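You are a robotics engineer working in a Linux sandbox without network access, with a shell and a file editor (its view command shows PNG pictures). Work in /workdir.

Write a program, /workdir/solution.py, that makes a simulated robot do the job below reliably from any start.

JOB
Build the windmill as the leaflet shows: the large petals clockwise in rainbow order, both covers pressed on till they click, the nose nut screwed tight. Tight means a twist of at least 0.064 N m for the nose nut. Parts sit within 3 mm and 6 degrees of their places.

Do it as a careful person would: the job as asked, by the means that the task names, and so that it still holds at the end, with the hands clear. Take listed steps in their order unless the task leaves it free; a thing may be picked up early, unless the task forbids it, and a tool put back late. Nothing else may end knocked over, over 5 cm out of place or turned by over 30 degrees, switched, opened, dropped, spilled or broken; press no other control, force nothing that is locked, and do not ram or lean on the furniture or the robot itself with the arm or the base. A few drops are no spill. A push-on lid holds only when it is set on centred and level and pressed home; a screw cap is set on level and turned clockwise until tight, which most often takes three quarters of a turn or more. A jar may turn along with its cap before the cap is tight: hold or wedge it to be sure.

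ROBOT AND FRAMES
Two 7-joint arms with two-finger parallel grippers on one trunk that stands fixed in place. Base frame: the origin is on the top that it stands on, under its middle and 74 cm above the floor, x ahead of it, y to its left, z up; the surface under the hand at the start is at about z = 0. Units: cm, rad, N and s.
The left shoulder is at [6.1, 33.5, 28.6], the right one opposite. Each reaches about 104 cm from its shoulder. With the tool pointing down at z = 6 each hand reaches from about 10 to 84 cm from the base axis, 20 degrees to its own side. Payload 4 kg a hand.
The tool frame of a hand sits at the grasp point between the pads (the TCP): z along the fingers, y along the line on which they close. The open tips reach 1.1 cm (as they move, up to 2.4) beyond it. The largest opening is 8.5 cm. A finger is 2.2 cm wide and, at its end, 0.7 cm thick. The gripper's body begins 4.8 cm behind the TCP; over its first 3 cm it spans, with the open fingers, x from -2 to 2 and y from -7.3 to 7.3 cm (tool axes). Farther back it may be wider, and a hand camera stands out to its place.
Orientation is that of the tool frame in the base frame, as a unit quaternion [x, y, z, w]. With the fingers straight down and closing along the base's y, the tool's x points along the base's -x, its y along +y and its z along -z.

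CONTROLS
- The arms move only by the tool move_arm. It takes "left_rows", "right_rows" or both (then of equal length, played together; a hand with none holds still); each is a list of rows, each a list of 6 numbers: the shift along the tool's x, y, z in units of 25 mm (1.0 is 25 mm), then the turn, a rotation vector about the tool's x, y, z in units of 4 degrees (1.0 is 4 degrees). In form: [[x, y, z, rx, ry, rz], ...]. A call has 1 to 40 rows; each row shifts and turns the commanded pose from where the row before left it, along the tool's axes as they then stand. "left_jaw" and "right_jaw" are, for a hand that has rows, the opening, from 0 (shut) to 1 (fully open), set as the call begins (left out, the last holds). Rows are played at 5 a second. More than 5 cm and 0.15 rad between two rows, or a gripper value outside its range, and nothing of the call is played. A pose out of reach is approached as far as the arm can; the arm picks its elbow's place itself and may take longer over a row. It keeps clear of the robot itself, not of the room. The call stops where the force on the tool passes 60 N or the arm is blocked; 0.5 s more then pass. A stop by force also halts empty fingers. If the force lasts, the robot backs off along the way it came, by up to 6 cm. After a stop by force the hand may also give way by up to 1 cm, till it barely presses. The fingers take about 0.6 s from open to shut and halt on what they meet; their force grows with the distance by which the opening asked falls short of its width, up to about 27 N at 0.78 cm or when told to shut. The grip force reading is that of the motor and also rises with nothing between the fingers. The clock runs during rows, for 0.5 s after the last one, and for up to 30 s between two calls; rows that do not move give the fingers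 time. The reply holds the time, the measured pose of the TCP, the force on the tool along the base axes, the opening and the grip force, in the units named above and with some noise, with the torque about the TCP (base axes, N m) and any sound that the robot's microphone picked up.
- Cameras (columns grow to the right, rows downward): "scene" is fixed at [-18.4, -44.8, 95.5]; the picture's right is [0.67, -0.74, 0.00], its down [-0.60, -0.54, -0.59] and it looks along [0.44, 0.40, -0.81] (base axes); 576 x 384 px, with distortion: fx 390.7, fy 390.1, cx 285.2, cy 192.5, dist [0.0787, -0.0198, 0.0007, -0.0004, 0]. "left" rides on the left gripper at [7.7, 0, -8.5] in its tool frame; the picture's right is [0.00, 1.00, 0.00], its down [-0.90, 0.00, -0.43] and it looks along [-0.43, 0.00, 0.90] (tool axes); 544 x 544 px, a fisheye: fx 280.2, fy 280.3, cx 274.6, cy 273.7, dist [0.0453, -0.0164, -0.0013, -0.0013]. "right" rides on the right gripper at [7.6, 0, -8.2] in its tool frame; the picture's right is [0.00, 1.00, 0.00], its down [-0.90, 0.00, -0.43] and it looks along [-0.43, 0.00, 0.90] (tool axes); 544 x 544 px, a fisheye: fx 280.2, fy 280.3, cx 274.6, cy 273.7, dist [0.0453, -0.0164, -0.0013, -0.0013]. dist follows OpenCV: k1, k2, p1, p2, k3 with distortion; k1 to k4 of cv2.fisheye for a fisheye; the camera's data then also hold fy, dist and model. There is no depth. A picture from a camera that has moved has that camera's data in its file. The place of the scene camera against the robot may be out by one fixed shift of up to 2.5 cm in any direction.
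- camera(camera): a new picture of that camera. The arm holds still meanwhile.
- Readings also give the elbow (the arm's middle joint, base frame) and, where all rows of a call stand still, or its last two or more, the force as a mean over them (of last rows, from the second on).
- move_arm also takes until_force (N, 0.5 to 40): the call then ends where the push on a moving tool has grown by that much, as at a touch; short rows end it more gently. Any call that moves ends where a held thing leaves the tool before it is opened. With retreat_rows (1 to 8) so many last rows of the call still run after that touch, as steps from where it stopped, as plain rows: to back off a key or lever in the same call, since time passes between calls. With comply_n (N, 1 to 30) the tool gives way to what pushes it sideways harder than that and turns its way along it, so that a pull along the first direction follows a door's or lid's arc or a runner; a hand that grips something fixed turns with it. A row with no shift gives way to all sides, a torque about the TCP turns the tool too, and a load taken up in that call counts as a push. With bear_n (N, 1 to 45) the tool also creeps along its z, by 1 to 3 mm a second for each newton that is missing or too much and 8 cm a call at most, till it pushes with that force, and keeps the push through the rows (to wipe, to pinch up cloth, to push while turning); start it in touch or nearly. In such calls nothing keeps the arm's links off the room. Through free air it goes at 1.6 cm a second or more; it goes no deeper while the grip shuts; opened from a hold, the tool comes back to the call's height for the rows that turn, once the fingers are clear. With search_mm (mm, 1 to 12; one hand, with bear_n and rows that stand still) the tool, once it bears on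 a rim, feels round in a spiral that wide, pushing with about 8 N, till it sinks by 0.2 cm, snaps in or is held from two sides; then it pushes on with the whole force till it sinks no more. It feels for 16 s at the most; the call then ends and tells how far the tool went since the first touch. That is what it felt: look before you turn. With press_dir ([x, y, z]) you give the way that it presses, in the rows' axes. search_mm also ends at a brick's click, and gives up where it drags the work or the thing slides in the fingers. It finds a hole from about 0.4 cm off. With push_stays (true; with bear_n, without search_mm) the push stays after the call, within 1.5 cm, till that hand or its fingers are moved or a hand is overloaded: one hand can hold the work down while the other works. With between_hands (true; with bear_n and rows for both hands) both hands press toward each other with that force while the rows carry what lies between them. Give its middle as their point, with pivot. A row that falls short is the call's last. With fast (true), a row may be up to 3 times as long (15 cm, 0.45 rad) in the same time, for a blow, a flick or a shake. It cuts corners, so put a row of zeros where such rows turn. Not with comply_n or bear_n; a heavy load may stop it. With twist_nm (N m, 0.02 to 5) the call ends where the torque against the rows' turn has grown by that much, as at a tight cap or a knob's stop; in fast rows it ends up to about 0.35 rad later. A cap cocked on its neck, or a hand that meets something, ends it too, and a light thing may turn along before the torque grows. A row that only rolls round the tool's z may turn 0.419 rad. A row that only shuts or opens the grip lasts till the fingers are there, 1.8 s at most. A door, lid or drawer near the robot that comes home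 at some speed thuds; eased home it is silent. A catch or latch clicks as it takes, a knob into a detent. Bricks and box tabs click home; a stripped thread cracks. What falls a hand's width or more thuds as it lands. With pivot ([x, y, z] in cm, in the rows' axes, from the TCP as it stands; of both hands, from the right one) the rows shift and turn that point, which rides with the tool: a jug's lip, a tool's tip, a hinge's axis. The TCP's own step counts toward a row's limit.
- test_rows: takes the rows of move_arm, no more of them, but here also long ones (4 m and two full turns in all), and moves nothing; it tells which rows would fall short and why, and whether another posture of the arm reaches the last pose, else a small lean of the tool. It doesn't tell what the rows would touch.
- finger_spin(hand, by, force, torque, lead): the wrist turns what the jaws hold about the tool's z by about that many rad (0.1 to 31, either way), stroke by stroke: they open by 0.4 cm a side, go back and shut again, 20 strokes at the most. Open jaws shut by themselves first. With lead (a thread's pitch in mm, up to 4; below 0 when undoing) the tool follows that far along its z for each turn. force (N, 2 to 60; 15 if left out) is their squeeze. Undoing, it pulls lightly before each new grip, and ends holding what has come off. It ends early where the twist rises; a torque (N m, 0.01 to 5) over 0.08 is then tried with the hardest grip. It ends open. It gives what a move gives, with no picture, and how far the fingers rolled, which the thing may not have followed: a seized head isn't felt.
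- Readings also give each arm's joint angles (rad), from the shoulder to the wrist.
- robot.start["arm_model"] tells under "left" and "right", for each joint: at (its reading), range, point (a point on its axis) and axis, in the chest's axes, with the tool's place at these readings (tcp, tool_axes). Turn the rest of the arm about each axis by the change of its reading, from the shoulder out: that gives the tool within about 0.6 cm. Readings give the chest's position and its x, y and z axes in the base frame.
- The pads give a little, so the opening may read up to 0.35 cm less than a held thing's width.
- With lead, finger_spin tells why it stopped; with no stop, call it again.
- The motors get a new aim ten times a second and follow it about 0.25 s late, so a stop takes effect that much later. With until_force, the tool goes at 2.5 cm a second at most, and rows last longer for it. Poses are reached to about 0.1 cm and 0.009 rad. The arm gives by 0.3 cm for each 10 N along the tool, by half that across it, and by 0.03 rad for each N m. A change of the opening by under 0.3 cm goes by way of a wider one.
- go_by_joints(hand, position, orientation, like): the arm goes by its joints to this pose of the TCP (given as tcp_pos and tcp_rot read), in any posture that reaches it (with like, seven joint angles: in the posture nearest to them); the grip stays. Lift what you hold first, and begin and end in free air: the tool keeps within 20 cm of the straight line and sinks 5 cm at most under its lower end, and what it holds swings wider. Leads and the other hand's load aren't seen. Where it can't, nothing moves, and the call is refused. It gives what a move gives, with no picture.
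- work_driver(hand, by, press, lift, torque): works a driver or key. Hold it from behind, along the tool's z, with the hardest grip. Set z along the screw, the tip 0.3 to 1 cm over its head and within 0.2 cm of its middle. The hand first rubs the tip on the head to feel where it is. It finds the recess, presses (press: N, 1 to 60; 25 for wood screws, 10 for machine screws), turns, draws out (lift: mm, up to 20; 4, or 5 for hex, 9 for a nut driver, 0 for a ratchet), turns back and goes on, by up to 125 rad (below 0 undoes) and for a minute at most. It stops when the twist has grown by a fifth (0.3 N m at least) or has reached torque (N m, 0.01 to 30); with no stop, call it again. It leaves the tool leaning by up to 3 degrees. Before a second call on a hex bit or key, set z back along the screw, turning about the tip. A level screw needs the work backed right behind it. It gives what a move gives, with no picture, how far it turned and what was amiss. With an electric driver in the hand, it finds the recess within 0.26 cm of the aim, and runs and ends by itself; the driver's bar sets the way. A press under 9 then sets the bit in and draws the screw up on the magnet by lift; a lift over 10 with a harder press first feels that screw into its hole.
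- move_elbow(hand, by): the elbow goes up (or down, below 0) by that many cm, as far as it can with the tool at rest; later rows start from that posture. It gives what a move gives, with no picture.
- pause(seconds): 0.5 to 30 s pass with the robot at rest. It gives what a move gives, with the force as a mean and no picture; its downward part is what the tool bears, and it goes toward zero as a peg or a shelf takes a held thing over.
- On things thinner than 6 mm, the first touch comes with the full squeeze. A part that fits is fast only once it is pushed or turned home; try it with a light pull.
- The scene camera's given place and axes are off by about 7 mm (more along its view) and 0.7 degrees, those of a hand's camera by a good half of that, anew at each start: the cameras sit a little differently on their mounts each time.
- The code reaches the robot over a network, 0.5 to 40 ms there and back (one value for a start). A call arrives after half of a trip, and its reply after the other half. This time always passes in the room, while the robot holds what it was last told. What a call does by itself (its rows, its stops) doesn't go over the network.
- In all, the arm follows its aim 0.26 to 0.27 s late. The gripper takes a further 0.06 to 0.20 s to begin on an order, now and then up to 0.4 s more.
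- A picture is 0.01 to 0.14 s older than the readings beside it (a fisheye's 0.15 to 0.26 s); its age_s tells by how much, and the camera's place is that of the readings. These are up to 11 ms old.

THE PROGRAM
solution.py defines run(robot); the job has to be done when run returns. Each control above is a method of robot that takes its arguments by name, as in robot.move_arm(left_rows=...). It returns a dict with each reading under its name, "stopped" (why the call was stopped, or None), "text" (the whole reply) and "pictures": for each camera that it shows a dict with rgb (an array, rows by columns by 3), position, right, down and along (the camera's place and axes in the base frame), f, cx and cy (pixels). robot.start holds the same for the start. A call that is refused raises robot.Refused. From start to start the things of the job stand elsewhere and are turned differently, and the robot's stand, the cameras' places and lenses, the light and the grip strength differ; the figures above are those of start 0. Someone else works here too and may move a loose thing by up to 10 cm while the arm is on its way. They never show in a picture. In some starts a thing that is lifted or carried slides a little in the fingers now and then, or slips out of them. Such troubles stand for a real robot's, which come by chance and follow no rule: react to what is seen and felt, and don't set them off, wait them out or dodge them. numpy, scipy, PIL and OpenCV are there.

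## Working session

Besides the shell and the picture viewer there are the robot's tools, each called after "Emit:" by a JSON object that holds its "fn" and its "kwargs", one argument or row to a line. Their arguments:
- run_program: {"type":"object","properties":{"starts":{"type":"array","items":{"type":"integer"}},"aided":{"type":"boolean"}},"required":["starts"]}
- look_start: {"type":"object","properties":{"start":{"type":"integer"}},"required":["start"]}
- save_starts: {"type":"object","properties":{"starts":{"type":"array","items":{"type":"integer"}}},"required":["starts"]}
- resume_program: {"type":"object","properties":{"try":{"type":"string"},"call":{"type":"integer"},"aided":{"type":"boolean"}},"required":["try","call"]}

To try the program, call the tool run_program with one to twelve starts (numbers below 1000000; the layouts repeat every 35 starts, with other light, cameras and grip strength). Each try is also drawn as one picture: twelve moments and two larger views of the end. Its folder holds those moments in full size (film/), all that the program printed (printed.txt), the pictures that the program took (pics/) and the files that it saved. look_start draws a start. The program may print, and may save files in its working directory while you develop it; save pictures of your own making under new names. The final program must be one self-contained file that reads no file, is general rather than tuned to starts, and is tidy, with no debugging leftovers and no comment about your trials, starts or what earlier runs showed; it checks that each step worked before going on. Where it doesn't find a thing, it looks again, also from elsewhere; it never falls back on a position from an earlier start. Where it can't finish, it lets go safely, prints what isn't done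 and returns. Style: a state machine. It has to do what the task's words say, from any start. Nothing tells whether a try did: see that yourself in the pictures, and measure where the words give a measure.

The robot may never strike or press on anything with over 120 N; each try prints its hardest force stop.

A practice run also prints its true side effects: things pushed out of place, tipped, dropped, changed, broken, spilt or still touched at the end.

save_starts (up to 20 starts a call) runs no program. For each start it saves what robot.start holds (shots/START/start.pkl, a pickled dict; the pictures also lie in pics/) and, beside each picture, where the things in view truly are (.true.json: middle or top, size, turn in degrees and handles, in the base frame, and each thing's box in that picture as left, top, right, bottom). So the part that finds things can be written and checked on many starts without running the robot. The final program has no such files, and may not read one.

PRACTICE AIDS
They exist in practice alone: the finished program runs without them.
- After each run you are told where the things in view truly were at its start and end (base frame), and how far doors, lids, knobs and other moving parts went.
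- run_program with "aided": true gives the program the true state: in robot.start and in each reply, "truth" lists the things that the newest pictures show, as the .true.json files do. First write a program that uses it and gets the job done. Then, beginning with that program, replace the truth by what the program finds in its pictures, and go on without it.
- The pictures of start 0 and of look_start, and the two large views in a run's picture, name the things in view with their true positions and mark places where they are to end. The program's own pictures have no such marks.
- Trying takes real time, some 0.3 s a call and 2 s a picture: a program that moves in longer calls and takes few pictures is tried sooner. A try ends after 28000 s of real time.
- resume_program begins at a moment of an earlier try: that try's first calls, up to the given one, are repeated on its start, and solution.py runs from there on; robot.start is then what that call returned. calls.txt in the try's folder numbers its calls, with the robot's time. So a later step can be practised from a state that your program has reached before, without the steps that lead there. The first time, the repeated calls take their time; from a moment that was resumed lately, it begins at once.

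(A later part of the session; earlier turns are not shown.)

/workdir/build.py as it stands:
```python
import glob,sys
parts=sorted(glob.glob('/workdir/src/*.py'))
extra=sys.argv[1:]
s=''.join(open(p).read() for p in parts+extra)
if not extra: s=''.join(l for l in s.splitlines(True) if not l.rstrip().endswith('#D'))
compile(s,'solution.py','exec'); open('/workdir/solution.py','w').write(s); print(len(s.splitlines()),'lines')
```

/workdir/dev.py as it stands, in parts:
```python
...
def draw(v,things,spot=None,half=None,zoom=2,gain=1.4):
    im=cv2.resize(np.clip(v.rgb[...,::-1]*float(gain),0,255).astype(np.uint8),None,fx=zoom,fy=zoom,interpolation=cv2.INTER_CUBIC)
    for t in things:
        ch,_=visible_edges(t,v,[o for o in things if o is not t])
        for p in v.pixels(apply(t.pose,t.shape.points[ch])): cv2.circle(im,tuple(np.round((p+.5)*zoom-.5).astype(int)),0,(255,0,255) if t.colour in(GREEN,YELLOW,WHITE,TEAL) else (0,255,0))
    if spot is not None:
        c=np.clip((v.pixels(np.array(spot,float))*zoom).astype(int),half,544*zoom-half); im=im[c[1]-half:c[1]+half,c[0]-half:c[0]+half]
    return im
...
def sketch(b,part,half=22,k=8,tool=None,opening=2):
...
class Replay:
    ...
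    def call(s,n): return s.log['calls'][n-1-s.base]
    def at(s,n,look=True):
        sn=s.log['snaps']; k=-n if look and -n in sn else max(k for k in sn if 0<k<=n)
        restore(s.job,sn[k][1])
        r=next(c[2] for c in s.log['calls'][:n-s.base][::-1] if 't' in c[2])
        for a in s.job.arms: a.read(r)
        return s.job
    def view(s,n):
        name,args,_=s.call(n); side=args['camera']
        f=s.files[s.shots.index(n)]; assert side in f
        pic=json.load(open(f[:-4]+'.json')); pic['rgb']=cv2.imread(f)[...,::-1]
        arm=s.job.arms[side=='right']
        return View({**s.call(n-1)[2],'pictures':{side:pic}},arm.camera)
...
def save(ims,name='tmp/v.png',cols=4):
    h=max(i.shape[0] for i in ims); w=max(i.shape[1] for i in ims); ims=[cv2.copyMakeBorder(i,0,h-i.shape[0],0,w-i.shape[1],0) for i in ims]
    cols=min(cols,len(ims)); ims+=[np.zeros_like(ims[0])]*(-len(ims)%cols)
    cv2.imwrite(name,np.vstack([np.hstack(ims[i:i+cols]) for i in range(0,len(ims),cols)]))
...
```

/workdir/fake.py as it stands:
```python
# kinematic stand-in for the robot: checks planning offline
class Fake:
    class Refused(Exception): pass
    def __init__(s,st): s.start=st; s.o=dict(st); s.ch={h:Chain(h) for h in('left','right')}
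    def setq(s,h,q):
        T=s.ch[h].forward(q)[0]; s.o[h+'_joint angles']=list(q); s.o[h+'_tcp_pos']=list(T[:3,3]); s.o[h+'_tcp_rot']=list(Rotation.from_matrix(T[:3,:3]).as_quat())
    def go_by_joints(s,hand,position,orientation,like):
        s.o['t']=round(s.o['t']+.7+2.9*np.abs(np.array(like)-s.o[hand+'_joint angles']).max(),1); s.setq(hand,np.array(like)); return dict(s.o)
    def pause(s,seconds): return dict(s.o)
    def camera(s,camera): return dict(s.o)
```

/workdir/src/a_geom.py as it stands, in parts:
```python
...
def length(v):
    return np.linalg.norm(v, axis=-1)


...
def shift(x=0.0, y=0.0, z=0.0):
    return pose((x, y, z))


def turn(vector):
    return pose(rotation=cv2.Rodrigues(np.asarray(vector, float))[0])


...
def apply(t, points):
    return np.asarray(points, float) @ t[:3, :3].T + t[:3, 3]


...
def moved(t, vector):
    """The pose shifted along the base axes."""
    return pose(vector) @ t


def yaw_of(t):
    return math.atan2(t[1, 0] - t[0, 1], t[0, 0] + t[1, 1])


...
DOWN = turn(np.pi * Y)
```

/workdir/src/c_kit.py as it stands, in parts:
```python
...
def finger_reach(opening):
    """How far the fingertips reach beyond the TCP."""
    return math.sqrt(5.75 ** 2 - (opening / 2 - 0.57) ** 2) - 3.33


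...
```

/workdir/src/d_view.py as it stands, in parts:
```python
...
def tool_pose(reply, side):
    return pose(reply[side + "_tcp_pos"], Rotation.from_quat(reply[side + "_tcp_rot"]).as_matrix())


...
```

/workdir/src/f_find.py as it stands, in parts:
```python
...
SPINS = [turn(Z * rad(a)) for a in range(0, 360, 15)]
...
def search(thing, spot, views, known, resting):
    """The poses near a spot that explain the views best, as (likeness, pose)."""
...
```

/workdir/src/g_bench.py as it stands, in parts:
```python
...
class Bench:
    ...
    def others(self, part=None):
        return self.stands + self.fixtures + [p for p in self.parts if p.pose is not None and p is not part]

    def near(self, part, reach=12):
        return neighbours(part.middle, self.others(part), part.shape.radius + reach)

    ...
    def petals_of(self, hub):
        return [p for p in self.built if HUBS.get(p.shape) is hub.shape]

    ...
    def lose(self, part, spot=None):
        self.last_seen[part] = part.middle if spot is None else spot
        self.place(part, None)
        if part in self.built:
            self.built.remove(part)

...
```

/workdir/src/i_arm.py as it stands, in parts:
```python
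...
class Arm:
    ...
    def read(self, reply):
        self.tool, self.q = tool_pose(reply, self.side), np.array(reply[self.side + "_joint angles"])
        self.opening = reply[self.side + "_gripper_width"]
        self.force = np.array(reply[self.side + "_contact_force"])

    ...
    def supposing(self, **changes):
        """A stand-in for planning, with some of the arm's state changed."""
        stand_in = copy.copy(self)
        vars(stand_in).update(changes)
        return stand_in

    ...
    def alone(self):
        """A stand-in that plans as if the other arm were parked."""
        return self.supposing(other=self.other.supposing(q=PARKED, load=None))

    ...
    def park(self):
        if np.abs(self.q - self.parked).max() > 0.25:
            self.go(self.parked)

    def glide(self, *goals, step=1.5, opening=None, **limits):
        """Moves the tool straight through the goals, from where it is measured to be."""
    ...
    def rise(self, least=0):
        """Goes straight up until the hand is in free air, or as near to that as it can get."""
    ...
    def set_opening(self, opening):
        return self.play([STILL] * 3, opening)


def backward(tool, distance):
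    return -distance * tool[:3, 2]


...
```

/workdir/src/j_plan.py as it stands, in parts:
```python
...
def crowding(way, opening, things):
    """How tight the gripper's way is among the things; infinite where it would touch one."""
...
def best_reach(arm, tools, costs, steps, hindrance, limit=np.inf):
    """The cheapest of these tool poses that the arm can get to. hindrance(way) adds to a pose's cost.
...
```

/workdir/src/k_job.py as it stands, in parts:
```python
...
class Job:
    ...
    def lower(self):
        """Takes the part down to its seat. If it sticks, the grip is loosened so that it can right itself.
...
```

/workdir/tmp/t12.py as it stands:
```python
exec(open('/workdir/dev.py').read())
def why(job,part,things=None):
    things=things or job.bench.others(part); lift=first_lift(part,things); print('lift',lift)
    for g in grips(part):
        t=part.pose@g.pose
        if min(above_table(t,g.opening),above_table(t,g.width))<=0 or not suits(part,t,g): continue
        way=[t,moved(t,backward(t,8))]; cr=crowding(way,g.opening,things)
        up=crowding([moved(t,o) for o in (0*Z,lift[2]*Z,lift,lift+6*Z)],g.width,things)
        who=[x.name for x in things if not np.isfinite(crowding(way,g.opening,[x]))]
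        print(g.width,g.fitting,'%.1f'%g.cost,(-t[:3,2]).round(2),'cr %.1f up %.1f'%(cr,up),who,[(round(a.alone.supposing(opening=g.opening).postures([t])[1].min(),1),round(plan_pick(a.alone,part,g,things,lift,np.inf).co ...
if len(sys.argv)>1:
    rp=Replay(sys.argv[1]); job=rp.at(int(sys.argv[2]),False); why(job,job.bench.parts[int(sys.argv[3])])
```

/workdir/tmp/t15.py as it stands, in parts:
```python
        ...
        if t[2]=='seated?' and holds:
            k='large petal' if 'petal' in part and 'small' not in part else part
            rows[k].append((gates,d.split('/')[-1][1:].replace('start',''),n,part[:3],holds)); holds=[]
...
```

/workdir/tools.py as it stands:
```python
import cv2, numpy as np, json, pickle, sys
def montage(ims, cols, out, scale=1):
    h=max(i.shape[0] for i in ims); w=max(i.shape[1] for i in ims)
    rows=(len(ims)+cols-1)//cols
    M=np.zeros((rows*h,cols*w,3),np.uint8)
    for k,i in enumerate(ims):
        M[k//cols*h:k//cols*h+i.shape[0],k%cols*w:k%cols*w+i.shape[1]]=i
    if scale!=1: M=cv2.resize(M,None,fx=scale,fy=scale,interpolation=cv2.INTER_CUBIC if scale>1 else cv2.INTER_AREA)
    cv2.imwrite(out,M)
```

```bash
cd /workdir && python3 summ.py 027 | grep -v "refused\|thread \[-\?0\.[1-9]" | cut -c1-170 | head -220
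```

```text
== 027_start1
54 ! move_arm ['heard: thud'] <collar right>
55 TROUBLE it has slipped out of the fingers 
67 found collar [ 33.344 -24.994 1.695] 1.12 
67 TROUBLE there is no way to pick it up 
79 found collar [26.741 12.602 0.9 ] 1.57 
79 TROUBLE there is no way to pick it up 
91 found collar [ 26.392 -19.356 0.857] 1.08 
91 TROUBLE there is no way to pick it up 
103 found collar [26.976 13.085 0.9 ] 1.57 
103 TROUBLE there is no way to pick it up 
150 found collar [27.015 13.126 0.9 ] 1.57 
150 TROUBLE there is no way to pick it up 
198 found collar [27.03 12.652 0.9 ] 1.57 
198 TROUBLE there is no way to pick it up 
198 stop 
198 real 662 cpu 217 MB 315 
== 027_start19
79 confirm 0.25 167 0.84 [ 0.01 0.02 -0.01 -0. -0. -0. ] <small petal 2 clearing left>
86 TROUBLE it has slipped out of the fingers 
115 rest False [ 0.05 -0.05 0.02 -0. -0. -0. ] 
128 found small petal 2 [ 60.731 -26.241 1.395] 1.4 
189 PLAN red petal  right cost 27.8 w 1.17 dir [-0.41 -0. 0.91] [ 24. -14. 1.] <red petal right>
294 ! move_arm ['heard: thud'] <yellow petal right>
295 TROUBLE it has slipped out of the fingers 
304 found yellow petal [ 41.497 -25.325 0.711] 2.64 
334 found yellow petal [ 41.279 -24.973 0.704] 2.64 
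353 found yellow petal [ 41.117 -24.625 0.72 ] 2.64 
372 found yellow petal [ 40.758 -23.982 0.723] 2.64 
392 found yellow petal [ 38.774 -25.567 0.698] 2.64 
451 found yellow petal [ 36.354 -24.129 0.7 ] 2.64 
461 stop 
461 real 1183 cpu 369 MB 374 
== 027_start21
90 ! move_arm ['heard: thud'] <green petal clearing right>
91 TROUBLE it has slipped out of the fingers 
101 found green petal [ 61.393 -14.169 1.147] 0.68 
119 TROUBLE it has slipped out of the fingers <small petal 2 clearing right>
152 TROUBLE it has slipped out of the fingers 
163 found small petal 2 [ 69.797 -32.1 1.493] 1.43 
163 found small petal 3 [ 55.078 -36.838 1.444] 1.42 
241 confirm 0.35 519 0.37 [ 0.04 0.06 -0.09 -0.04 -0. -0.02] <orange petal left>
245 TROUBLE the fingers did not close on it as they should 
259 found orange petal [ 11.254 -19.348 1.164] 0.68 
270 confirm 0.23 409 0.83 [-0. 0.03 0.02 -0. 0. -0.01] <orange petal left>
306 seated? orange petal 0.02 120 [ 0.02 -0.09 0.04] [0.06 0.06 0.03] 
409 ! move_arm ['heard: thud'] <blue petal right>
410 TROUBLE it has slipped out of the fingers 
419 found blue petal [41.366 2.039 1.5 ] 0.72 
464 PLAN purple petal  left cost 22.6 w 1.17 dir [ 0.74 -0. 0.67] [18. 24. 1.] <purple petal left>
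590 TROUBLE it has slipped out of the fingers <small hub left>
601 found small hub [ 32.698 -17.149 2.025] 0.0 
608 TROUBLE something is no longer where it was <small hub left>
618 found small petal 1 [16.423 -8.957 1.399] 1.42 
918 thread [0. 0.] STOP9 [-0.05 0.02 0.54 -0. 0. 0. ] 
951 real 1988 cpu 293 MB 370 
== 027_start22
132 ! move_arm ['heard: thud'] <collar left>
133 TROUBLE it has slipped out of the fingers 
142 found collar [ 27.903 -19.491 0.9 ] 1.57 
169 find_hold 2 0.74 [-0.32 0.01 0.28 0. 0.03 0.01] <collar right>
180 find_hold 2 0.53 [ 0.13 -0. -0.65 -0. 0.07 -0. ] 
240 TROUBLE something is no longer where it was <large hub right>
254 found large hub [26.732 20.45 2.025] 0.0 
280 TROUBLE it has slipped out of the fingers <large hub left>
292 found small petal 3 [ 30.4 -51.281 2.452] 1.97 
292 found large hub [ 33.977 -18.022 5.989] 0.0 
305 hub 0.72 -0.151 [0 0 0 0 0 0] 
444 TROUBLE something is no longer where it was <blue petal right>
453 found small petal 3 [ 33.479 -22.4 8.151] 1.19 
460 confirm 0.33 232 0.42 [-0.07 0.21 -0.08 -0.02 0.2 -0.2 ] <small petal 3 clearing right>
465 TROUBLE the fingers did not close on it as they should 
518 TROUBLE it has slipped out of the fingers 
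527 found blue petal [ 19.031 -62.499 0.692] 2.65 
565 find_hold 2 0.82 [ 0.06 0.04 0.33 -0. 0.05 -0.01] <blue petal right>
618 hub 0.34 -0.007 [3.6 0.1 0. 0. 0. 0.3] <purple petal left>
625 hub 0.35 0.059 [4.9 0.1 0. 0. 0. 0.3] 
660 ! move_arm ['heard: thud'] <large cover right>
661 TROUBLE it has slipped out of the fingers 
670 found small petal 3 [ 55.443 -23.521 2.545] 1.7 
670 found large cover [50.784 -6.537 0.699] 3.13 
783 gate 5.18 [0. 0.] STOP5 [-0.08 0.08 5.19 -0. 0. -0. ] <small hub right>
810 TROUBLE it has slipped out of the fingers <small petal 1 right>
868 found small petal 3 [ 64.908 -25.958 1.466] 1.4 
1018 TROUBLE it has slipped out of the fingers <small cover right>
1027 found small cover [ 47.725 -24.578 1.142] 0.14 
1108 thread [ 0.6 -0.35] STOP5 [ 0.77 -0.08 1.14 0. -0. 0.01] <nose nut right>
1113 thread [0. 0.] STOP9 [-0.01 0.04 0.55 -0. -0. -0. ] 
1142 real 2453 cpu 412 MB 399 
== 027_start23
44 TROUBLE something is no longer where it was <collar left>
55 found collar [40.685 42.876 0.7 ] 0.0 
77 ! move_arm ['heard: thud'] <collar right>
78 TROUBLE it has slipped out of the fingers 
139 found collar [43.33 28.725 0.7 ] 0.0 
163 find_hold 2 0.57 [-0.02 0.01 -0.09 -0.04 0.18 -0.04] <collar right>
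272 ! move_arm ['heard: thud'] <large hub left>
273 TROUBLE it has slipped out of the fingers 
282 found large hub [34.976 26.336 2.025] 0.0 
361 hub not seen 0.21 <red petal left>
433 hub 0.38 -0.021 [1.9 0.1 0. 0. 0. 0. ] <yellow petal left>
462 ! move_arm ['heard: thud'] <green petal left>
463 TROUBLE it has slipped out of the fingers 
475 found green petal [25.435 19.446 1.154] 0.68 
514 found green petal [23.401 23.075 1.187] 0.68 
575 ! move_arm ['heard: thud'] <blue petal right>
576 TROUBLE it has slipped out of the fingers 
585 found blue petal [30.234 22.242 4.131] 1.18 
648 hub 0.5 0.307 [4.1 0. 0. 0. 0. 0. ] <blue petal right>
648 seated? blue petal 0.09 217 [-0.05 -0.14 -0.03] [ 0.1 -0.02 -0.09] 
663 seated? blue petal 0.04 581 [ 0.07 -0.06 0.12] [-0.03 -0.03 -0.03] 
663 TROUBLE it is not in its seat 
675 found blue petal [28.828 21.738 3.954] 1.19 
716 hub 0.39 -0.167 [0.7 0. 0. 0. 0. 0. ] <blue petal right>
721 gate 1.71 [0. 0.] STOP5 [-0.06 -0.02 1.74 0. 0. -0. ] 
726 gate 1.71 [0. 0.] STOP5 [-0.01 -0.09 1.72 0. 0. -0. ] 
731 gate 1.71 [0.14 0. ] STOP6 [-0.07 -0.07 1.75 0. -0. -0. ] 
734 gate 1.71 [-0.07 0.12] STOP6 [ 0.1 -0.08 1.71 0. 0. 0. ] 
739 gate 1.71 [-0.07 -0.12] STOP5 [ 0.05 0.12 1.7 -0. -0. 0. ] 
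742 gate 1.71 [ 0.07 -0.12] STOP5 [ 0.05 0. 1.71 -0. 0. -0.01] 
746 gate 1.71 [0.07 0.12] STOP6 [ 0.01 -0.23 1.72 -0. 0. -0. ] 
751 gate 1.71 [-0.14 0. ] STOP6 [ 0.17 0.01 1.72 0. 0. -0. ] 
754 gate 1.71 [0.28 0. ] STOP5 [-0.22 -0.26 1.73 -0. 0. 0. ] 
759 gate 1.71 [-0.14 0.24] STOP6 [ 0.34 -0.12 1.68 0. -0. 0. ] 
764 gate 1.71 [-0.14 -0.24] STOP5 [-0.04 0.22 1.73 0. -0. 0. ] 
769 gate 1.71 [ 0.14 -0.24] STOP5 [-0.28 0.11 1.74 -0. 0. -0.01] 
777 hub 0.62 0.309 [3.2 0. 0. 0. 0. 0. ] 
777 seated? blue petal 0.03 170 [ 0.04 0.13 -0. ] [0.03 0.03 0.01] 
793 seated? blue petal 0.01 575 [-0.08 -0.05 0.02] [ 0. 0.01 -0.06] 
793 TROUBLE it is not in its seat 
805 found blue petal [26.724 22.403 1.195] 0.67 
843 found blue petal [26.808 30.412 1.252] 0.73 
899 ! move_arm ['heard: thud'] <purple petal right>
900 TROUBLE it has slipped out of the fingers 
912 found purple petal [45.595 36.647 1.501] 0.24 
954 hub 0.3 0.017 [4. 0.1 0. 0. 0. 0. ] <purple petal left>
976 hub 0.34 -0.001 [5.5 0. 0. 0. 0. 0.1] 
1067 TROUBLE it has slipped out of the fingers <small petal 1 right>
1319 thread [ 0.68 -0.18] STOP6 [ 0.52 0.35 1.03 0. 0. -0. ] <nose nut right>
1322 thread [0. 0.] STOP10 [-0. 0.04 0.44 0. 0. -0. ] 
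1352 real 2807 cpu 460 MB 410 
```

```bash
cd /workdir && cat > tmp/t34.py <<'E'
exec(open('dev.py').read())
rp=Replay('027_start23'); ims=[]
print([l.strip()[:100] for l in open(rp.dir+'/notes.txt') if ' hub ' in l and 'PLAN' not in l and 'truth' not in l and 300<int(l[1:].split()[0])<1000])
for n in (361,433,638,648,716,777,954,976):
    n=max(k for k in rp.shots if k<=n); job=rp.at(n); b=job.bench; v=rp.view(n); hub=b.parts[1]
    tr=[(t['yaw'],t['centre']) for t in rp.call(n)[2].get('truth',[]) if t['name']=='large hub']
    print(n,np.degrees(yaw_of(hub.pose))%60,[(y%60,c) for y,c in tr])
    ims.append(draw(v,[hub]+b.petals_of(hub)+[a.carried for a in job.arms if a.load],hub.middle,200,2,1.2))
save(ims)
E
python3 tmp/t34.py
```

```text
['[333 682] hub 0.86 -0.001 [0 0 0 0 0 0]', '[333 682] seated? large hub 0.87 622 [-0.03 0.06 0.06] [ 0. -0. 0.]', '[361 726] hub not seen 0.21', '[371 740] hub 0.47 -0.003 [1. 0. 0. 0. 0. 0.]', '[397 780] hub 0.78 -0.0 [1. 0. 0. 0. 0. 0.1]', '[407 792] hub 0.71 0.003 [1.9 0. 0. 0. 0. 0. ]', '[433 835] hub 0.38 -0.021 [1.9 0.1 0. 0. 0. 0. ]', '[440 846] hub 0.48 -0.01 [2.9 0. 0. 0. 0. 0. ]', '[488 931] hub 0.48 0.011 [2.8 0. 0. 0. 0.1 0. ]', '[543 1072] hub 0.57 -0.018 [2.3 0.1 0. 0. 0. 0. ]', '[553 1085] hub 0.59 -0.004 [3.4 0. 0. 0. 0. 0. ]', '[599 1181] hub 0.57 0.007 [3.7 0. 0. 0. 0. 0. ]', '[648 1285] hub 0.5 0.307 [4.1 0. 0. 0. 0. 0. ]', '[663 1314] hub 0.55 0.002 [4.2 0. 0. 0. 0. 0. ]', '[690 1386] hub 0.56 0.0 [3.7 0. 0. 0. 0. 0. ]', '[716 1439] hub 0.39 -0.167 [0.7 0. 0. 0. 0. 0. ]', '[777 1503] hub 0.62 0.309 [3.2 0. 0. 0. 0. 0. ]', '[793 1536] hub 0.57 -0.005 [4. 0. 0. 0. 0. 0.1]', '[820 1604] hub 0.59 0.002 [3.8 0. 0. 0. 0. 0. ]', '[868 1737] hub 0.68 -0.001 [3.9 0. 0. 0. 0. 0. ]', '[878 1749] hub 0.69 0.005 [4.9 0. 0.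 0. 0. 0. ]', '[927 1842] hub 0.58 0.001 [4.7 0. 0. 0. 0. 0. ]', '[954 1888] hub 0.3 0.017 [4. 0.1 0. 0. 0. 0. ]', '[964 1902] hub 0.44 0.022 [5.2 0. 0. 0. 0. 0. ]', '[976 1923] hub 0.34 -0.001 [5.5 0. 0. 0. 0. 0.1]']
361 14.971012575441861 [(15.0, [33.9, 17.0, 6.0])]
433 14.927099189240622 [(15.0, [34.0, 17.0, 6.0])]
606 12.894772952708976 [(13.0, [34.0, 17.0, 6.0])]
648 12.894772952708976 [(31.0, [34.1, 17.0, 6.0])]
716 30.585018409770825 [(31.0, [34.1, 17.0, 6.0])]
777 21.0430451732815 [(39.0, [34.0, 16.9, 6.0])]
954 38.93716975232016 [(39.0, [34.1, 17.0, 6.0])]
976 41.1717204267113 [(41.0, [34.0, 17.0, 6.0])]
```

View /workdir/tmp/v.png

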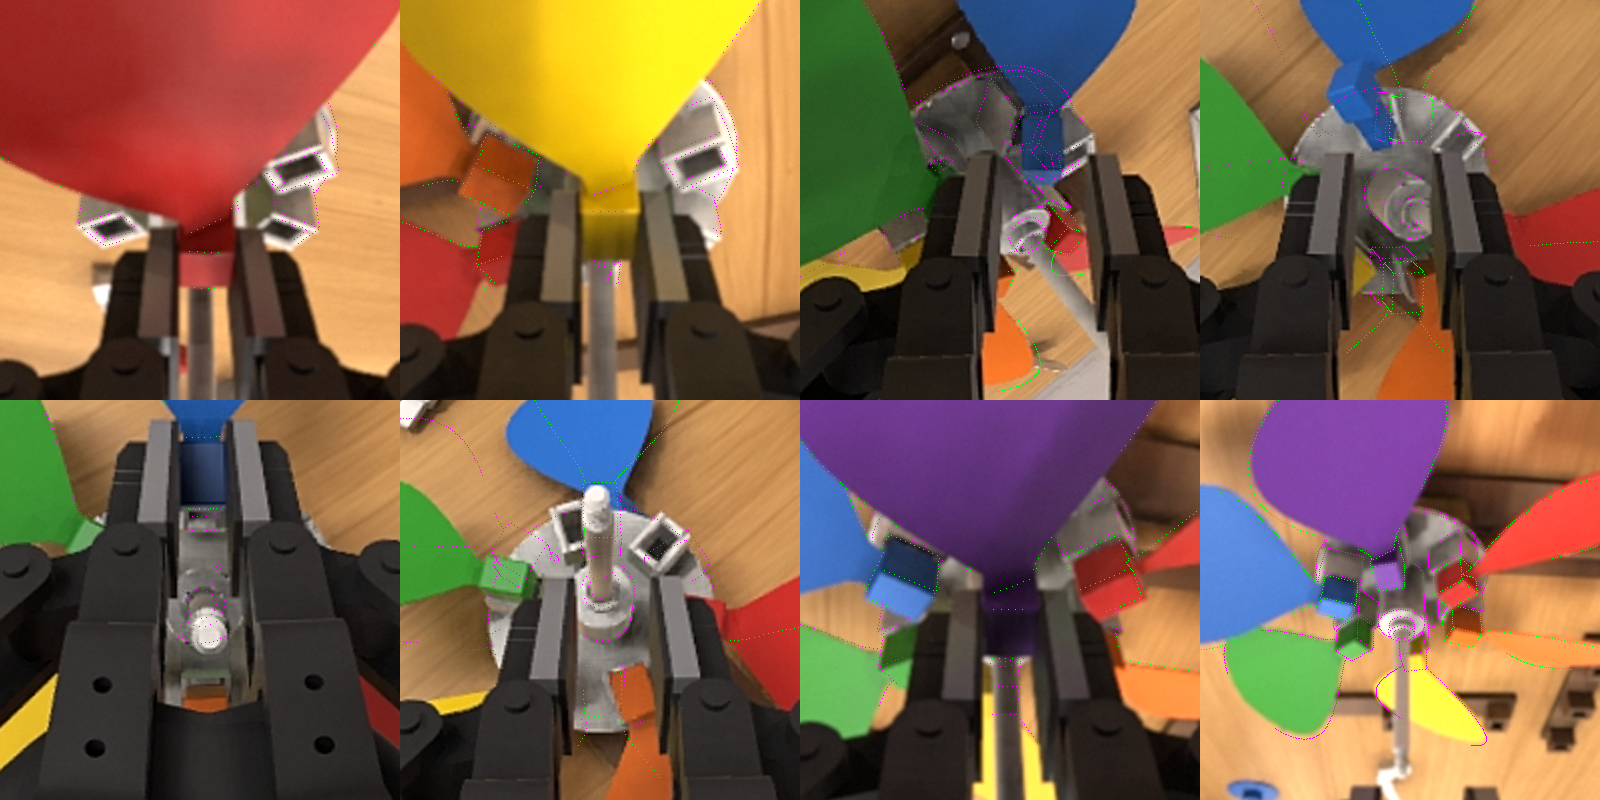

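```bash
cd /workdir && grep -v "truth\|refused" runs/027_start19/notes.txt | awk -F'[][ ]' '$2>=295' | cut -c1-170 | head -50; cat > tmp/t35.py <<'E'
exec(open('dev.py').read())
rp=Replay('027_start19'); ims=[]
job=rp.at(334,False); b=job.bench; p=b.parts[4]
ims.append(cv2.resize(sketch(b,p,20,10),(400,400)))
for n in [k for k in rp.shots if k<=340][-4:-1]:
    ims.append(draw(rp.view(n),b.near(p)+[p],p.middle,200,2,1.2))
rp=Replay('027_start1'); job=rp.at(103,False); b=job.bench; p=b.parts[0]
ims.append(cv2.resize(sketch(b,p,20,10),(400,400)))
for n in [k for k in rp.shots if k<=103][-3:]:
    ims.append(draw(rp.view(n),b.near(p)+[p],p.middle,200,5,1.2))
save(ims)
E
python3 tmp/t35.py; python3 tmp/t12.py 027_start19 334 4 | cut -c1-200;  python3 tmp/t12.py 027_start1 103 0 | cut -c1-200
```

```text
[295 552] TROUBLE it has slipped out of the fingers
[295 552] RECOVER
[295 552] SEARCH
[304 569] in seat? [0.]
[304 569] found yellow petal [ 41.497 -25.325 0.711] 2.64
[304 569] INSPECT
[315 592] hub 0.61 -0.006 [1.7 0. 0. 0. 0. 0.1]
[315 592] seated? red petal 0.83 441 [0.04 0.03 0.02] [-0. 0.08 -0.01]
[315 592] seated? orange petal 0.81 464 [-0.04 -0.04 -0.01] [-0. 0.06 -0.01]
[315 592] SHOVE
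[315 592] shove yellow petal right 25.86658464716065 [-2.6 4.503 0. ] [ 45.495 -32.249 2.784]
[325 635] SEARCH
[334 652] in seat? [0.]
[334 652] found yellow petal [ 41.279 -24.973 0.704] 2.64
[334 652] SHOVE
[334 652] shove yellow petal right 25.072913566752057 [-2.6 4.503 0. ] [ 45.277 -31.898 2.784]
[343 691] SEARCH
[353 717] in seat? [0.]
[353 717] found yellow petal [ 41.117 -24.625 0.72 ] 2.64
[353 717] SHOVE
[353 717] shove yellow petal right 24.476479216158268 [-2.6 4.503 0. ] [ 45.523 -30.838 2.784]
[362 757] SEARCH
[372 784] in seat? [0.]
[372 784] found yellow petal [ 40.758 -23.982 0.723] 2.64
[372 784] SHOVE
[372 784] shove yellow petal right 21.391846277844 [-4.503 -2.6 0. ] [ 46.278 -21.742 2.784]
[382 832] SEARCH
[392 857] in seat? [0.]
[392 857] found yellow petal [ 38.774 -25.567 0.698] 2.64
[392 857] SHOVE
[392 857] shove yellow petal right 4.1090373514673555 [-7.967 4.6 0. ] [ 45.562 -29.486 2.784]
[401 906] SEARCH
[411 932] in seat? [0.]
[411 932] SEARCH
[451 1020] in seat? [0.]
[451 1020] found yellow petal [ 36.354 -24.129 0.7 ] 2.64
[451 1020] SHOVE
[451 1020] shove yellow petal right 3.3092432999352885 [-4.503 2.6 0. ] [ 43.155 -28.055 2.784]
[461 1067] stop
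[461 1067] real 1183 cpu 369 MB 374
lift [0.  0.  0.5]
1.17 False 2.2 [0.41 0.24 0.88] cr inf up inf ['red petal', 'orange petal'] 
1.17 False 2.2 [0.41 0.24 0.88] cr inf up inf ['red petal', 'orange petal'] 
1.17 False 2.4 [0.27 0.4  0.88] cr inf up inf ['red petal', 'orange petal'] 
1.17 False 2.4 [0.27 0.4  0.88] cr inf up inf ['red petal', 'orange petal'] 
1.17 False 2.7 [0.12 0.53 0.84] cr inf up inf ['red petal', 'orange petal'] 
1.17 False 2.7 [0.12 0.53 0.84] cr inf up inf ['axle', 'red petal', 'orange petal'] 
1.17 False 3.0 [-0.04  0.65  0.76] cr inf up inf ['axle', 'large hub', 'red petal', 'orange petal'] 
1.17 False 3.0 [-0.04  0.65  0.76] cr inf up inf ['large hub', 'red petal', 'orange petal'] 
1.17 False 3.2 [-0.2   0.73  0.65] cr inf up inf ['axle', 'large hub', 'red petal', 'orange petal'] 
1.17 False 3.2 [-0.2   0.73  0.65] cr inf up inf ['axle', 'large hub', 'red petal', 'orange petal'] 
1.17 False 3.1 [-0.34  0.79  0.51] cr inf up inf ['cradle', 'axle', 'collar', 'large hub', 'red petal', 'orange petal'] 
1.17 False 3.1 [ 0.75 -0.41  0.52] cr inf up inf ['red petal'] 
1.17 False 3.2 [ 0.71 -0.25  0.66] cr inf up inf ['red petal'] 
1.17 False 3.2 [ 0.71 -0.25  0.66] cr inf up inf ['red petal'] 
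1.17 False 3.0 [ 0.64 -0.09  0.77] cr inf up inf ['red petal'] 
1.17 False 3.0 [ 0.64 -0.09  0.77] cr inf up inf ['red petal'] 
1.17 False 2.7 [0.54 0.08 0.84] cr inf up inf ['red petal'] 
1.17 False 2.7 [0.54 0.08 0.84] cr inf up inf ['red petal'] 
1.56 False 6.1 [0.54 0.36 0.76] cr inf up inf ['red petal'] 
1.56 False 6.1 [0.54 0.36 0.76] cr inf up inf ['red petal'] 
1.56 False 3.6 [0.64 0.46 0.61] cr inf up inf ['red petal'] 
1.56 False 3.6 [0.64 0.46 0.61] cr inf up inf ['cradle', 'red petal'] 
1.56 False 3.4 [0.72 0.55 0.43] cr inf up inf ['cradle', 'red petal'] 
1.56 False 3.4 [-0.69 -0.62  0.38] cr inf up inf ['orange petal'] 
1.56 False 3.6 [-0.61 -0.57  0.56] cr inf up inf ['rack', 'orange petal'] 
1.56 False 3.6 [-0.61 -0.57  0.56] cr inf up inf ['orange petal'] 
1.56 False 3.6 [-0.49 -0.49  0.72] cr inf up inf ['orange petal'] 
1.56 False 3.6 [-0.49 -0.49  0.72] cr inf up inf ['orange petal'] 
1.56 False 4.3 [-0.36 -0.39  0.85] cr inf up inf ['orange petal'] 
1.56 False 4.3 [-0.36 -0.39  0.85] cr inf up inf ['orange petal'] 
1.56 False 3.3 [-0.21 -0.28  0.94] cr inf up inf ['orange petal'] 
1.56 False 3.3 [-0.21 -0.28  0.94] cr inf up inf ['orange petal'] 
1.56 False 2.9 [-0.05 -0.15  0.99] cr inf up inf ['orange petal'] 
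1.56 False 2.9 [-0.05 -0.15  0.99] cr inf up inf ['orange petal'] 
1.56 False 2.9 [ 0.11 -0.02  0.99] cr inf up inf ['orange petal'] 
1.56 False 2.9 [ 0.11 -0.02  0.99] cr inf up inf ['orange petal'] 
1.56 False 4.3 [0.27 0.11 0.96] cr inf up inf ['red petal'] 
1.56 False 4.3 [0.27 0.11 0.96] cr inf up inf ['red petal'] 
1.2 False 1.0 [0.41 0.24 0.88] cr inf up inf ['red petal'] 
1.2 False 1.0 [0.41 0.24 0.88] cr inf up inf ['red petal'] 
1.2 False 1.0 [0.54 0.36 0.76] cr inf up inf ['red petal'] 
1.2 False 1.0 [0.54 0.36 0.76] cr inf up inf ['red petal'] 
1.2 False 1.0 [0.64 0.46 0.61] cr inf up inf ['red petal'] 
1.2 False 1.0 [0.64 0.46 0.61] cr inf up inf ['cradle', 'red petal'] 
1.2 False 1.0 [0.72 0.55 0.43] cr inf up inf ['red petal'] 
1.2 False 2.0 [-0.69 -0.62  0.38] cr inf up inf ['orange petal'] 
1.2 False 1.7 [-0.61 -0.57  0.56] cr inf up inf ['orange petal'] 
1.2 False 1.7 [-0.61 -0.57  0.56] cr inf up inf ['orange petal'] 
1.2 False 1.0 [-0.49 -0.49  0.72] cr inf up inf ['orange petal'] 
1.2 False 1.0 [-0.49 -0.49  0.72] cr inf up inf ['orange petal'] 
1.2 False 1.0 [-0.36 -0.39  0.85] cr inf up inf ['orange petal'] 
1.2 False 1.0 [-0.36 -0.39  0.85] cr inf up inf ['orange petal'] 
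1.2 False 1.0 [-0.21 -0.28  0.94] cr inf up inf ['orange petal'] 
1.2 False 1.0 [-0.21 -0.28  0.94] cr inf up inf ['orange petal'] 
1.2 False 1.0 [-0.05 -0.15  0.99] cr inf up inf ['red petal', 'orange petal'] 
1.2 False 1.0 [-0.05 -0.15  0.99] cr inf up inf ['red petal', 'orange petal'] 
1.2 False 1.0 [ 0.11 -0.02  0.99] cr inf up inf ['red petal'] 
1.2 False 1.0 [ 0.11 -0.02  0.99] cr inf up inf ['red petal'] 
1.2 False 1.0 [0.27 0.11 0.96] cr inf up inf ['red petal'] 
1.2 False 1.0 [0.27 0.11 0.96] cr inf up inf ['red petal'] 
lift [0.  0.  0.5]
```

View /workdir/tmp/v.png

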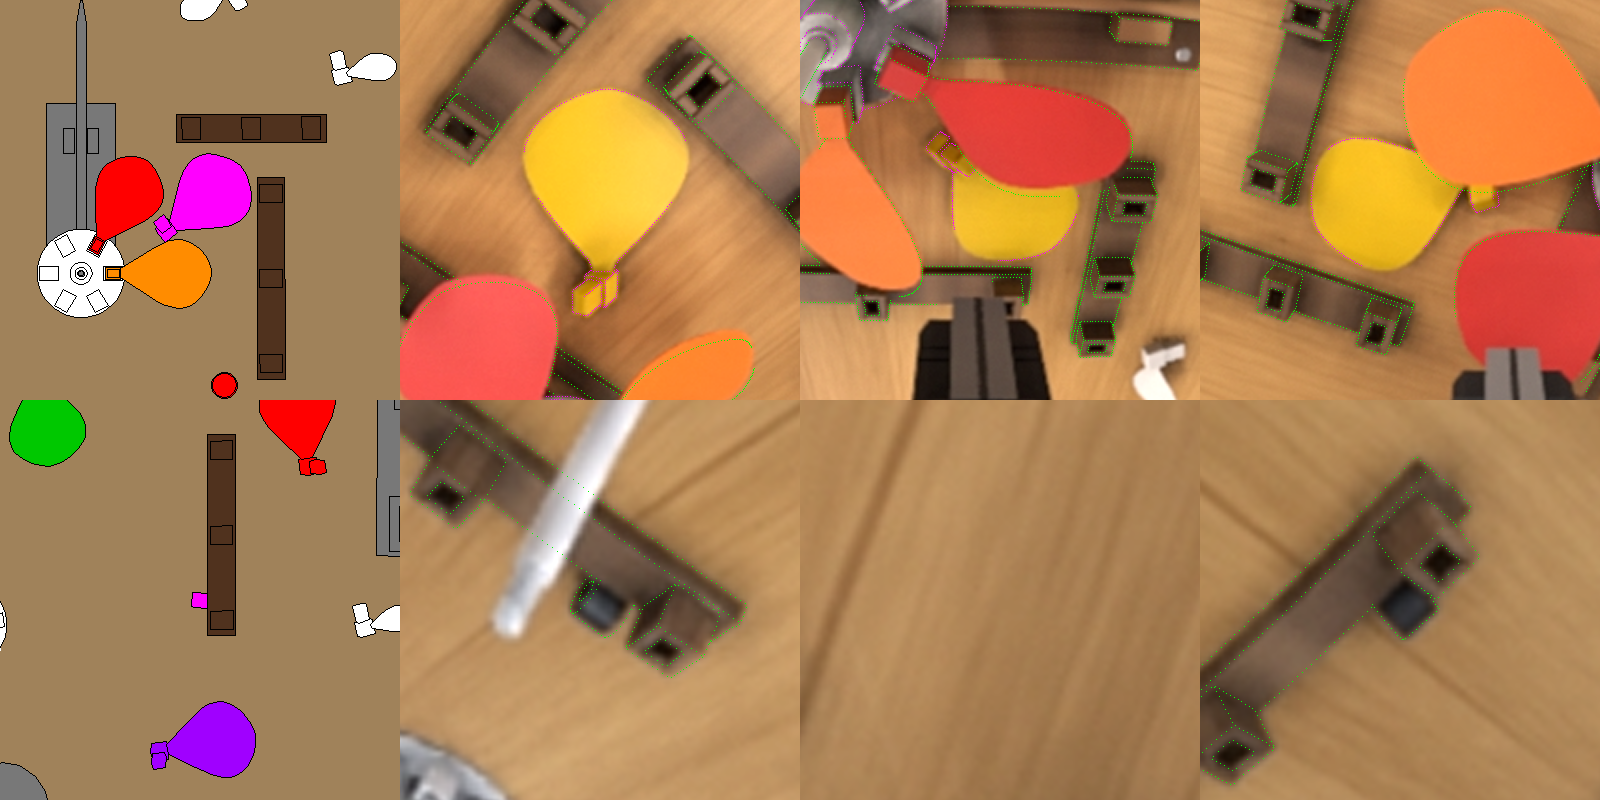

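```bash
cd /workdir && cat > tmp/ex_drag.py <<'E'
RESUMES=[('027_start19',334)]
def EXPERIMENT(job):
    def tr(tag):
        o=job.robot.camera(camera='right'); print(tag,[(t['centre'],t['yaw'],t.get('tilt')) for t in o['truth'] if t['name']=='large petal' and t['centre'][2]<3 and length(np.subtract(t['centre'],[40,-25,1]))<12],arm.tool[:3,3].round(2),arm.force)
    arm=job.arms[1]; part=job.bench.parts[4]
    def go(state=None):
        spot=apply(part.pose,part.shape.blades[0].mean(0)+[0.8,0,0]); print(spot,part.middle)
        tools=[shift(*spot[:2],1.5+finger_reach(0))@s@DOWN for s in SPINS]
        things=job.bench.others(part)
        reach=best_reach(arm.alone.supposing(opening=0),tools,np.zeros(len(tools)),lambda t:(backward(t,8),0*Z),lambda w:crowding(w,0,things))
        arm.other.park(); arm.set_opening(0); arm.go(reach.q); tr('before')
        arm.glide(*reach.way[-2::-1],step=.7,until_force=4); print(arm.lower(2,2)); tr('touch')
        r=arm.glide(moved(arm.tool,np.array([0,2,0])),step=.4,bear_n=2); print(r['text'][:300]); tr('drag')
        r=arm.glide(moved(arm.tool,np.array([0,-2,0])),step=.4,bear_n=2); tr('drag back')
        r=arm.glide(arm.tool@turn(Z*.6),step=1,bear_n=2); tr('spin')
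        r=arm.glide(arm.tool@turn(-Z*.6),step=1,bear_n=4); tr('spin back')
        r=arm.glide(moved(arm.tool,np.array([-3,0,0])),step=.4,bear_n=4); tr('drag 4')
        arm.rise(5); tr('up')
    job.run=go
E
cat tmp/harness_base.py tmp/ex_drag.py > harness.py && python3 build.py harness.py
```

```text
2749 lines
```

Emit:
{"fn": "resume_program", "kwargs": {
  "try": "runs/027_start19",
  "call": 334,
  "aided": true
}}

```text
start 19: the program ran to its end; ended at 679 s after 20 calls; force stops 0; side effects: none; picture: runs/028_start19/film.png
truly, at the start (base frame, cm): axle collar middle [33.5, -2.2, 0.7], turned 97.0 degrees; large hub middle [29.2, 30.9, 2.0], turned -155.0 degrees; large petal middle [23.9, -13.6, 1.2], turned 174.0 degrees; large petal middle [26.7, -41.2, 1.2], turned -113.0 degrees; large petal middle [39.1, -38.7, 1.2], turned -64.0 degrees; large petal middle [25.2, 19.5, 1.2], turned -179.0 degrees; large petal middle [6.7, -18.7, 1.2], turned -104.0 degrees; large petal middle [15.0, 6.5, 1.2], turned 108.0 degrees; small hub middle [12.9, -45.1, 2.0], turned -167.0 degrees; small petal middle [42.0, -7.0, 1.4], turned -149.0 degrees; small petal middle [37.7, -24.6, 1.4], turned 36.0 degrees; small petal middle [55.0, -41.2, 1.4], turned -75.0 degrees; large hub cover middle [41.9, 15.7, 0.8], turned 57.0 degrees; small hub cover middle [47.3, -56.7, 0.8], turned -22.0 degrees; nose nut middle [22.9, -27.3, 0.9], turned 70.0 degrees; windmill stick middle [47.1, -13.0, 8.0], turned -90.0 degrees
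truly, at the end (base frame, cm): axle collar middle [34.0, -13.0, 3.3], turned 106.0 degrees; large hub middle [34.0, -13.0, 6.0], turned -149.0 degrees; large petal middle [40.8, -16.9, 6.2], turned -29.0 degrees; large petal middle [34.0, -20.8, 6.2], turned -89.0 degrees; large petal middle [41.0, -40.2, 0.7], turned -154.0 degrees; large petal middle [25.2, 19.5, 1.2], turned -179.0 degrees; large petal middle [6.7, -18.7, 1.2], turned -104.0 degrees; large petal middle [15.0, 6.5, 1.2], turned 108.0 degrees; small hub middle [12.9, -45.1, 2.0], turned -167.0 degrees; small petal middle [35.0, -52.0, 1.4], turned -119.0 degrees; small petal middle [60.7, -26.3, 1.4], turned 124.0 degrees; small petal middle [55.0, -41.2, 1.4], turned -75.0 degrees; large hub cover middle [41.9, 15.7, 0.8], turned 57.0 degrees; small hub cover middle [47.3, -56.7, 0.8], turned -22.0 degrees; nose nut middle [22.9, -27.3, 0.9], turned 70.0 degrees; windmill stick middle [47.1, -13.0, 8.0], turned -90.0 degrees
[ 42.231 -26.446   0.309] [ 41.279 -24.973   0.704]
before [] [ 42.25 -26.47  11.83] [0.5 0.1 0.6]
True
touch [] [ 42.23 -26.44   2.39] [-0.4  0.1  0.6]
t: 666.2
left_tcp_pos: [43.12, 32.88, 82.82]
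left_tcp_rot: [0.651, -0.489, 0.466, -0.347]
left_contact_force: [0.1, 0.6, -0.6]
left_torque: [0.02, 0.0, 0.02]
left_gripper_width: 1.06
left_grasp_force: 0.0
left_joint angles: [-0.005, -0.298, 0.005, 0.997, -0.014, 1.204, 1.293]
left_elbow: [-6.46, 33.
drag [] [ 42.18 -24.42   2.39] [-0.1 -0.7  0.3]
drag back [] [ 42.2  -26.38   2.39] [0.3 2.3 2.8]
spin [] [ 42.29 -26.47   2.37] [0.2 1.5 2.9]
spin back [] [ 42.31 -26.38   2.4 ] [-0.2  0.   4.9]
drag 4 [] [ 39.3  -26.48   2.38] [ 2.2 -0.7  2.7]
up [] [ 39.24 -26.35  12.28] [ 0.1  0.5 -0.3]
```

```bash
cd /workdir && python3 - <<'E'
s=open('tmp/ex_drag.py').read()
s=s.replace("[40,-25,1]","[41,-40,1]").replace("        spot=apply(","        job.part=part; job.bench.lose(part,np.array([41,-40,1.])); job.search()\n        spot=apply(").replace("[0,2,0]","[0,-2.001,0]").replace("[0,-2,0]","[0,2,0]").replace("print(r['text'][:300]); ","")
open('tmp/ex_drag.py','w').write(s)
E
cat tmp/harness_base.py tmp/ex_drag.py > harness.py && python3 build.py harness.py
```

```text
2750 lines
```

Emit:
{"fn": "resume_program", "kwargs": {
  "try": "runs/027_start19",
  "call": 334,
  "aided": true
}}

```text
start 19: the program ran to its end; ended at 703 s after 29 calls; force stops 0; side effects: none; picture: runs/029_start19/film.png
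truly, at the start (base frame, cm): axle collar middle [33.5, -2.2, 0.7], turned 97.0 degrees; large hub middle [29.2, 30.9, 2.0], turned -155.0 degrees; large petal middle [23.9, -13.6, 1.2], turned 174.0 degrees; large petal middle [26.7, -41.2, 1.2], turned -113.0 degrees; large petal middle [39.1, -38.7, 1.2], turned -64.0 degrees; large petal middle [25.2, 19.5, 1.2], turned -179.0 degrees; large petal middle [6.7, -18.7, 1.2], turned -104.0 degrees; large petal middle [15.0, 6.5, 1.2], turned 108.0 degrees; small hub middle [12.9, -45.1, 2.0], turned -167.0 degrees; small petal middle [42.0, -7.0, 1.4], turned -149.0 degrees; small petal middle [37.7, -24.6, 1.4], turned 36.0 degrees; small petal middle [55.0, -41.2, 1.4], turned -75.0 degrees; large hub cover middle [41.9, 15.7, 0.8], turned 57.0 degrees; small hub cover middle [47.3, -56.7, 0.8], turned -22.0 degrees; nose nut middle [22.9, -27.3, 0.9], turned 70.0 degrees; windmill stick middle [47.1, -13.0, 8.0], turned -90.0 degrees
truly, at the end (base frame, cm): large hub middle [34.0, -13.0, 6.0], turned -149.0 degrees; large petal middle [40.8, -16.9, 6.2], turned -29.0 degrees; large petal middle [34.0, -20.8, 6.2], turned -89.0 degrees; large petal middle [41.0, -39.0, 0.7], turned -153.0 degrees; large petal middle [25.2, 19.5, 1.2], turned -179.0 degrees; large petal middle [6.7, -18.7, 1.2], turned -104.0 degrees; large petal middle [15.0, 6.5, 1.2], turned 108.0 degrees; small hub middle [12.9, -45.1, 2.0], turned -167.0 degrees; small petal middle [35.0, -52.0, 1.4], turned -119.0 degrees; small petal middle [60.7, -26.3, 1.4], turned 124.0 degrees; small petal middle [55.0, -41.2, 1.4], turned -75.0 degrees; large hub cover middle [41.9, 15.7, 0.8], turned 57.0 degrees; small hub cover middle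 [47.3, -56.7, 0.8], turned -22.0 degrees; nose nut middle [22.9, -27.3, 0.9], turned 70.0 degrees; windmill stick middle [47.1, -13.0, 8.0], turned -90.0 degrees
[ 39.33  -40.79    0.284] [ 40.98  -40.202   0.691]
before [([41.0, -40.2, 0.7], -154.0, 152)] [ 39.32 -40.78  11.91] [ 0.4  0.5 -0.6]
True
touch [([41.0, -40.2, 0.7], -154.0, 152)] [ 39.33 -40.81   2.89] [0.1 0.  0.6]
drag [([41.0, -40.2, 0.7], -154.0, 152)] [ 39.36 -42.82   2.74] [0.5 0.1 1.7]
drag back [([41.0, -39.2, 0.7], -153.0, 152)] [ 39.38 -40.81   2.81] [ 0.3 -1.8  2.8]
spin [([41.0, -39.1, 0.7], -153.0, 152)] [ 39.28 -40.76   2.75] [-1.3  0.2  2. ]
spin back [([41.1, -39.0, 0.7], -153.0, 152)] [ 39.35 -40.88   2.79] [ 0.5 -1.9  5.3]
drag 4 [([41.0, -39.0, 0.7], -153.0, 151)] [ 36.37 -40.78   2.61] [ 1.  -0.1  2.9]
up [([41.0, -39.0, 0.7], -153.0, 152)] [ 36.43 -40.78   9.52] [ 0.2  0.2 -1.2]
```

```bash
cd /workdir && cat > tmp/t36.py <<'E'
exec(open('dev.py').read())
for run,rng in (('027_start19',(318,326)),('027_start19',(374,383)),('027_start19',(394,402)),('027_start19',(453,462)),('027_start23',(495,505)),('027_start23',(822,834))):
    rp=Replay(run); print(run)
    for n in range(*rng):
        k,a,r=rp.call(n)
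        if k=='move_arm':
            s='left' if 'left_rows' in a else 'right'
            print('  ',n,len(a[s+'_rows']),a.get('until_force'),r[s+'_tcp_pos'],tool_pose(r,s)[:3,2].round(2),tool_pose(r,s)[:3,1].round(2),r[s+'_contact_force'],(r['stopped'] or '')[:40])
E
python3 tmp/t36.py
```

```text
027_start19
   321 12 4 [45.44, -32.25, 2.7] [-0.17  0.3  -0.94] [-0.87 -0.5   0.  ] [-0.1, 0.6, -0.3] 
   322 13 8 [42.89, -27.76, 2.9] [-0.17  0.3  -0.94] [-0.87 -0.5  -0.01] [0.6, -0.4, 0.8] 
   323 1 8 [43.44, -28.66, 3.36] [-0.17  0.3  -0.94] [-0.87 -0.5  -0.01] [0.2, 0.7, 0.4] 
   324 2 15 [43.4, -28.6, 5.32] [-0.17  0.3  -0.94] [-0.87 -0.5  -0.01] [0.5, -0.6, -0.4] 
   325 3 None [43.5, -28.63, 9.43] [-0.17  0.3  -0.94] [-0.87 -0.5  -0.01] [0.0, 0.3, -0.1] 
027_start19
   378 12 4 [46.3, -21.71, 2.72] [-0.17  0.3  -0.94] [0.87 0.5  0.  ] [0.6, -0.1, -0.6] 
   379 14 8 [41.86, -24.26, 2.92] [-0.17  0.3  -0.94] [0.87 0.5  0.  ] [2.1, 1.7, 3.0] 
   380 1 8 [42.62, -23.79, 3.23] [-0.18  0.3  -0.94] [ 0.86  0.5  -0.  ] [0.3, -0.1, -0.9] 
   381 2 15 [42.63, -23.79, 5.24] [-0.17  0.3  -0.94] [ 0.86  0.5  -0.  ] [0.8, 0.8, 0.4] 
   382 6 None [42.58, -23.73, 13.28] [-0.17  0.3  -0.94] [ 0.86  0.5  -0.  ] [-0.7, 0.5, 0.1] 
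027_start19
   397 12 4 [45.58, -29.48, 2.71] [-0.3   0.17 -0.94] [ 0.49  0.87 -0.  ] [0.4, -0.2, -0.1] 
   398 24 8 [38.79, -25.65, 2.91] [-0.29  0.17 -0.94] [0.5  0.86 0.  ] [-0.3, 0.1, 2.2] stopped in row 23 (right hand): the forc
   399 1 8 [39.71, -26.16, 3.29] [-0.29  0.17 -0.94] [0.5  0.86 0.  ] [-0.8, 0.2, -0.4] 
   400 2 15 [39.7, -26.11, 5.3] [-0.29  0.17 -0.94] [0.5  0.86 0.  ] [-0.2, -0.6, -0.6] 
   401 5 None [39.79, -26.13, 12.26] [-0.29  0.17 -0.94] [0.5  0.86 0.  ] [-0.1, -0.1, -0.1] 
027_start19
   457 12 4 [43.15, -28.03, 2.75] [-0.29  0.17 -0.94] [-0.5  -0.87 -0.  ] [-0.3, 0.1, 0.3] 
   458 13 8 [38.63, -25.38, 2.92] [-0.3   0.17 -0.94] [-0.5  -0.87  0.  ] [0.1, -0.4, 0.4] 
   459 1 8 [39.47, -25.97, 3.43] [-0.3   0.17 -0.94] [-0.5  -0.87  0.  ] [-0.1, -0.2, 0.4] 
   460 2 15 [39.5, -25.94, 5.38] [-0.31  0.17 -0.94] [-0.5  -0.87  0.01] [0.6, -0.3, 0.8] 
   461 5 None [39.45, -26.01, 12.43] [-0.3   0.17 -0.94] [-0.51 -0.86  0.  ] [0.2, -0.1, 0.1] 
027_start23
   497 17 4 [27.13, 14.9, 2.61] [ 0.3   0.17 -0.94] [-0.5   0.87 -0.  ] [0.0, -0.2, 0.3] 
   498 13 8 [24.43, 19.36, 2.76] [ 0.29  0.17 -0.94] [-0.5   0.87  0.  ] [-0.5, -0.1, 0.0] 
   499 1 8 [24.95, 18.45, 3.29] [ 0.29  0.18 -0.94] [-0.5   0.87  0.01] [-0.1, -0.5, 0.4] 
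   500 2 15 [25.04, 18.47, 5.28] [ 0.3   0.18 -0.94] [-0.5   0.87  0.01] [0.2, 0.3, -1.0] 
   501 5 None [24.92, 18.47, 12.31] [ 0.29  0.18 -0.94] [-0.5   0.87  0.01] [-1.0, 0.1, -0.3] 
027_start23
   827 17 4 [26.28, 17.95, 2.7] [ 0.17 -0.3  -0.94] [0.87 0.5  0.  ] [0.0, -0.2, -0.1] 
   828 24 8 [26.37, 26.85, 2.82] [ 0.17 -0.3  -0.94] [ 0.87  0.5  -0.  ] [0.4, -4.2, 0.3] 
   829 1 8 [26.29, 26.08, 3.37] [ 0.18 -0.3  -0.94] [0.87 0.5  0.  ] [0.2, 0.7, 0.1] 
   830 2 15 [26.24, 25.96, 5.3] [ 0.17 -0.3  -0.94] [0.87 0.5  0.  ] [-0.2, 0.2, -0.5] 
   831 5 None [26.32, 26.01, 12.42] [ 0.17 -0.3  -0.94] [0.87 0.5  0.  ] [-0.7, -0.3, -0.4] 
```

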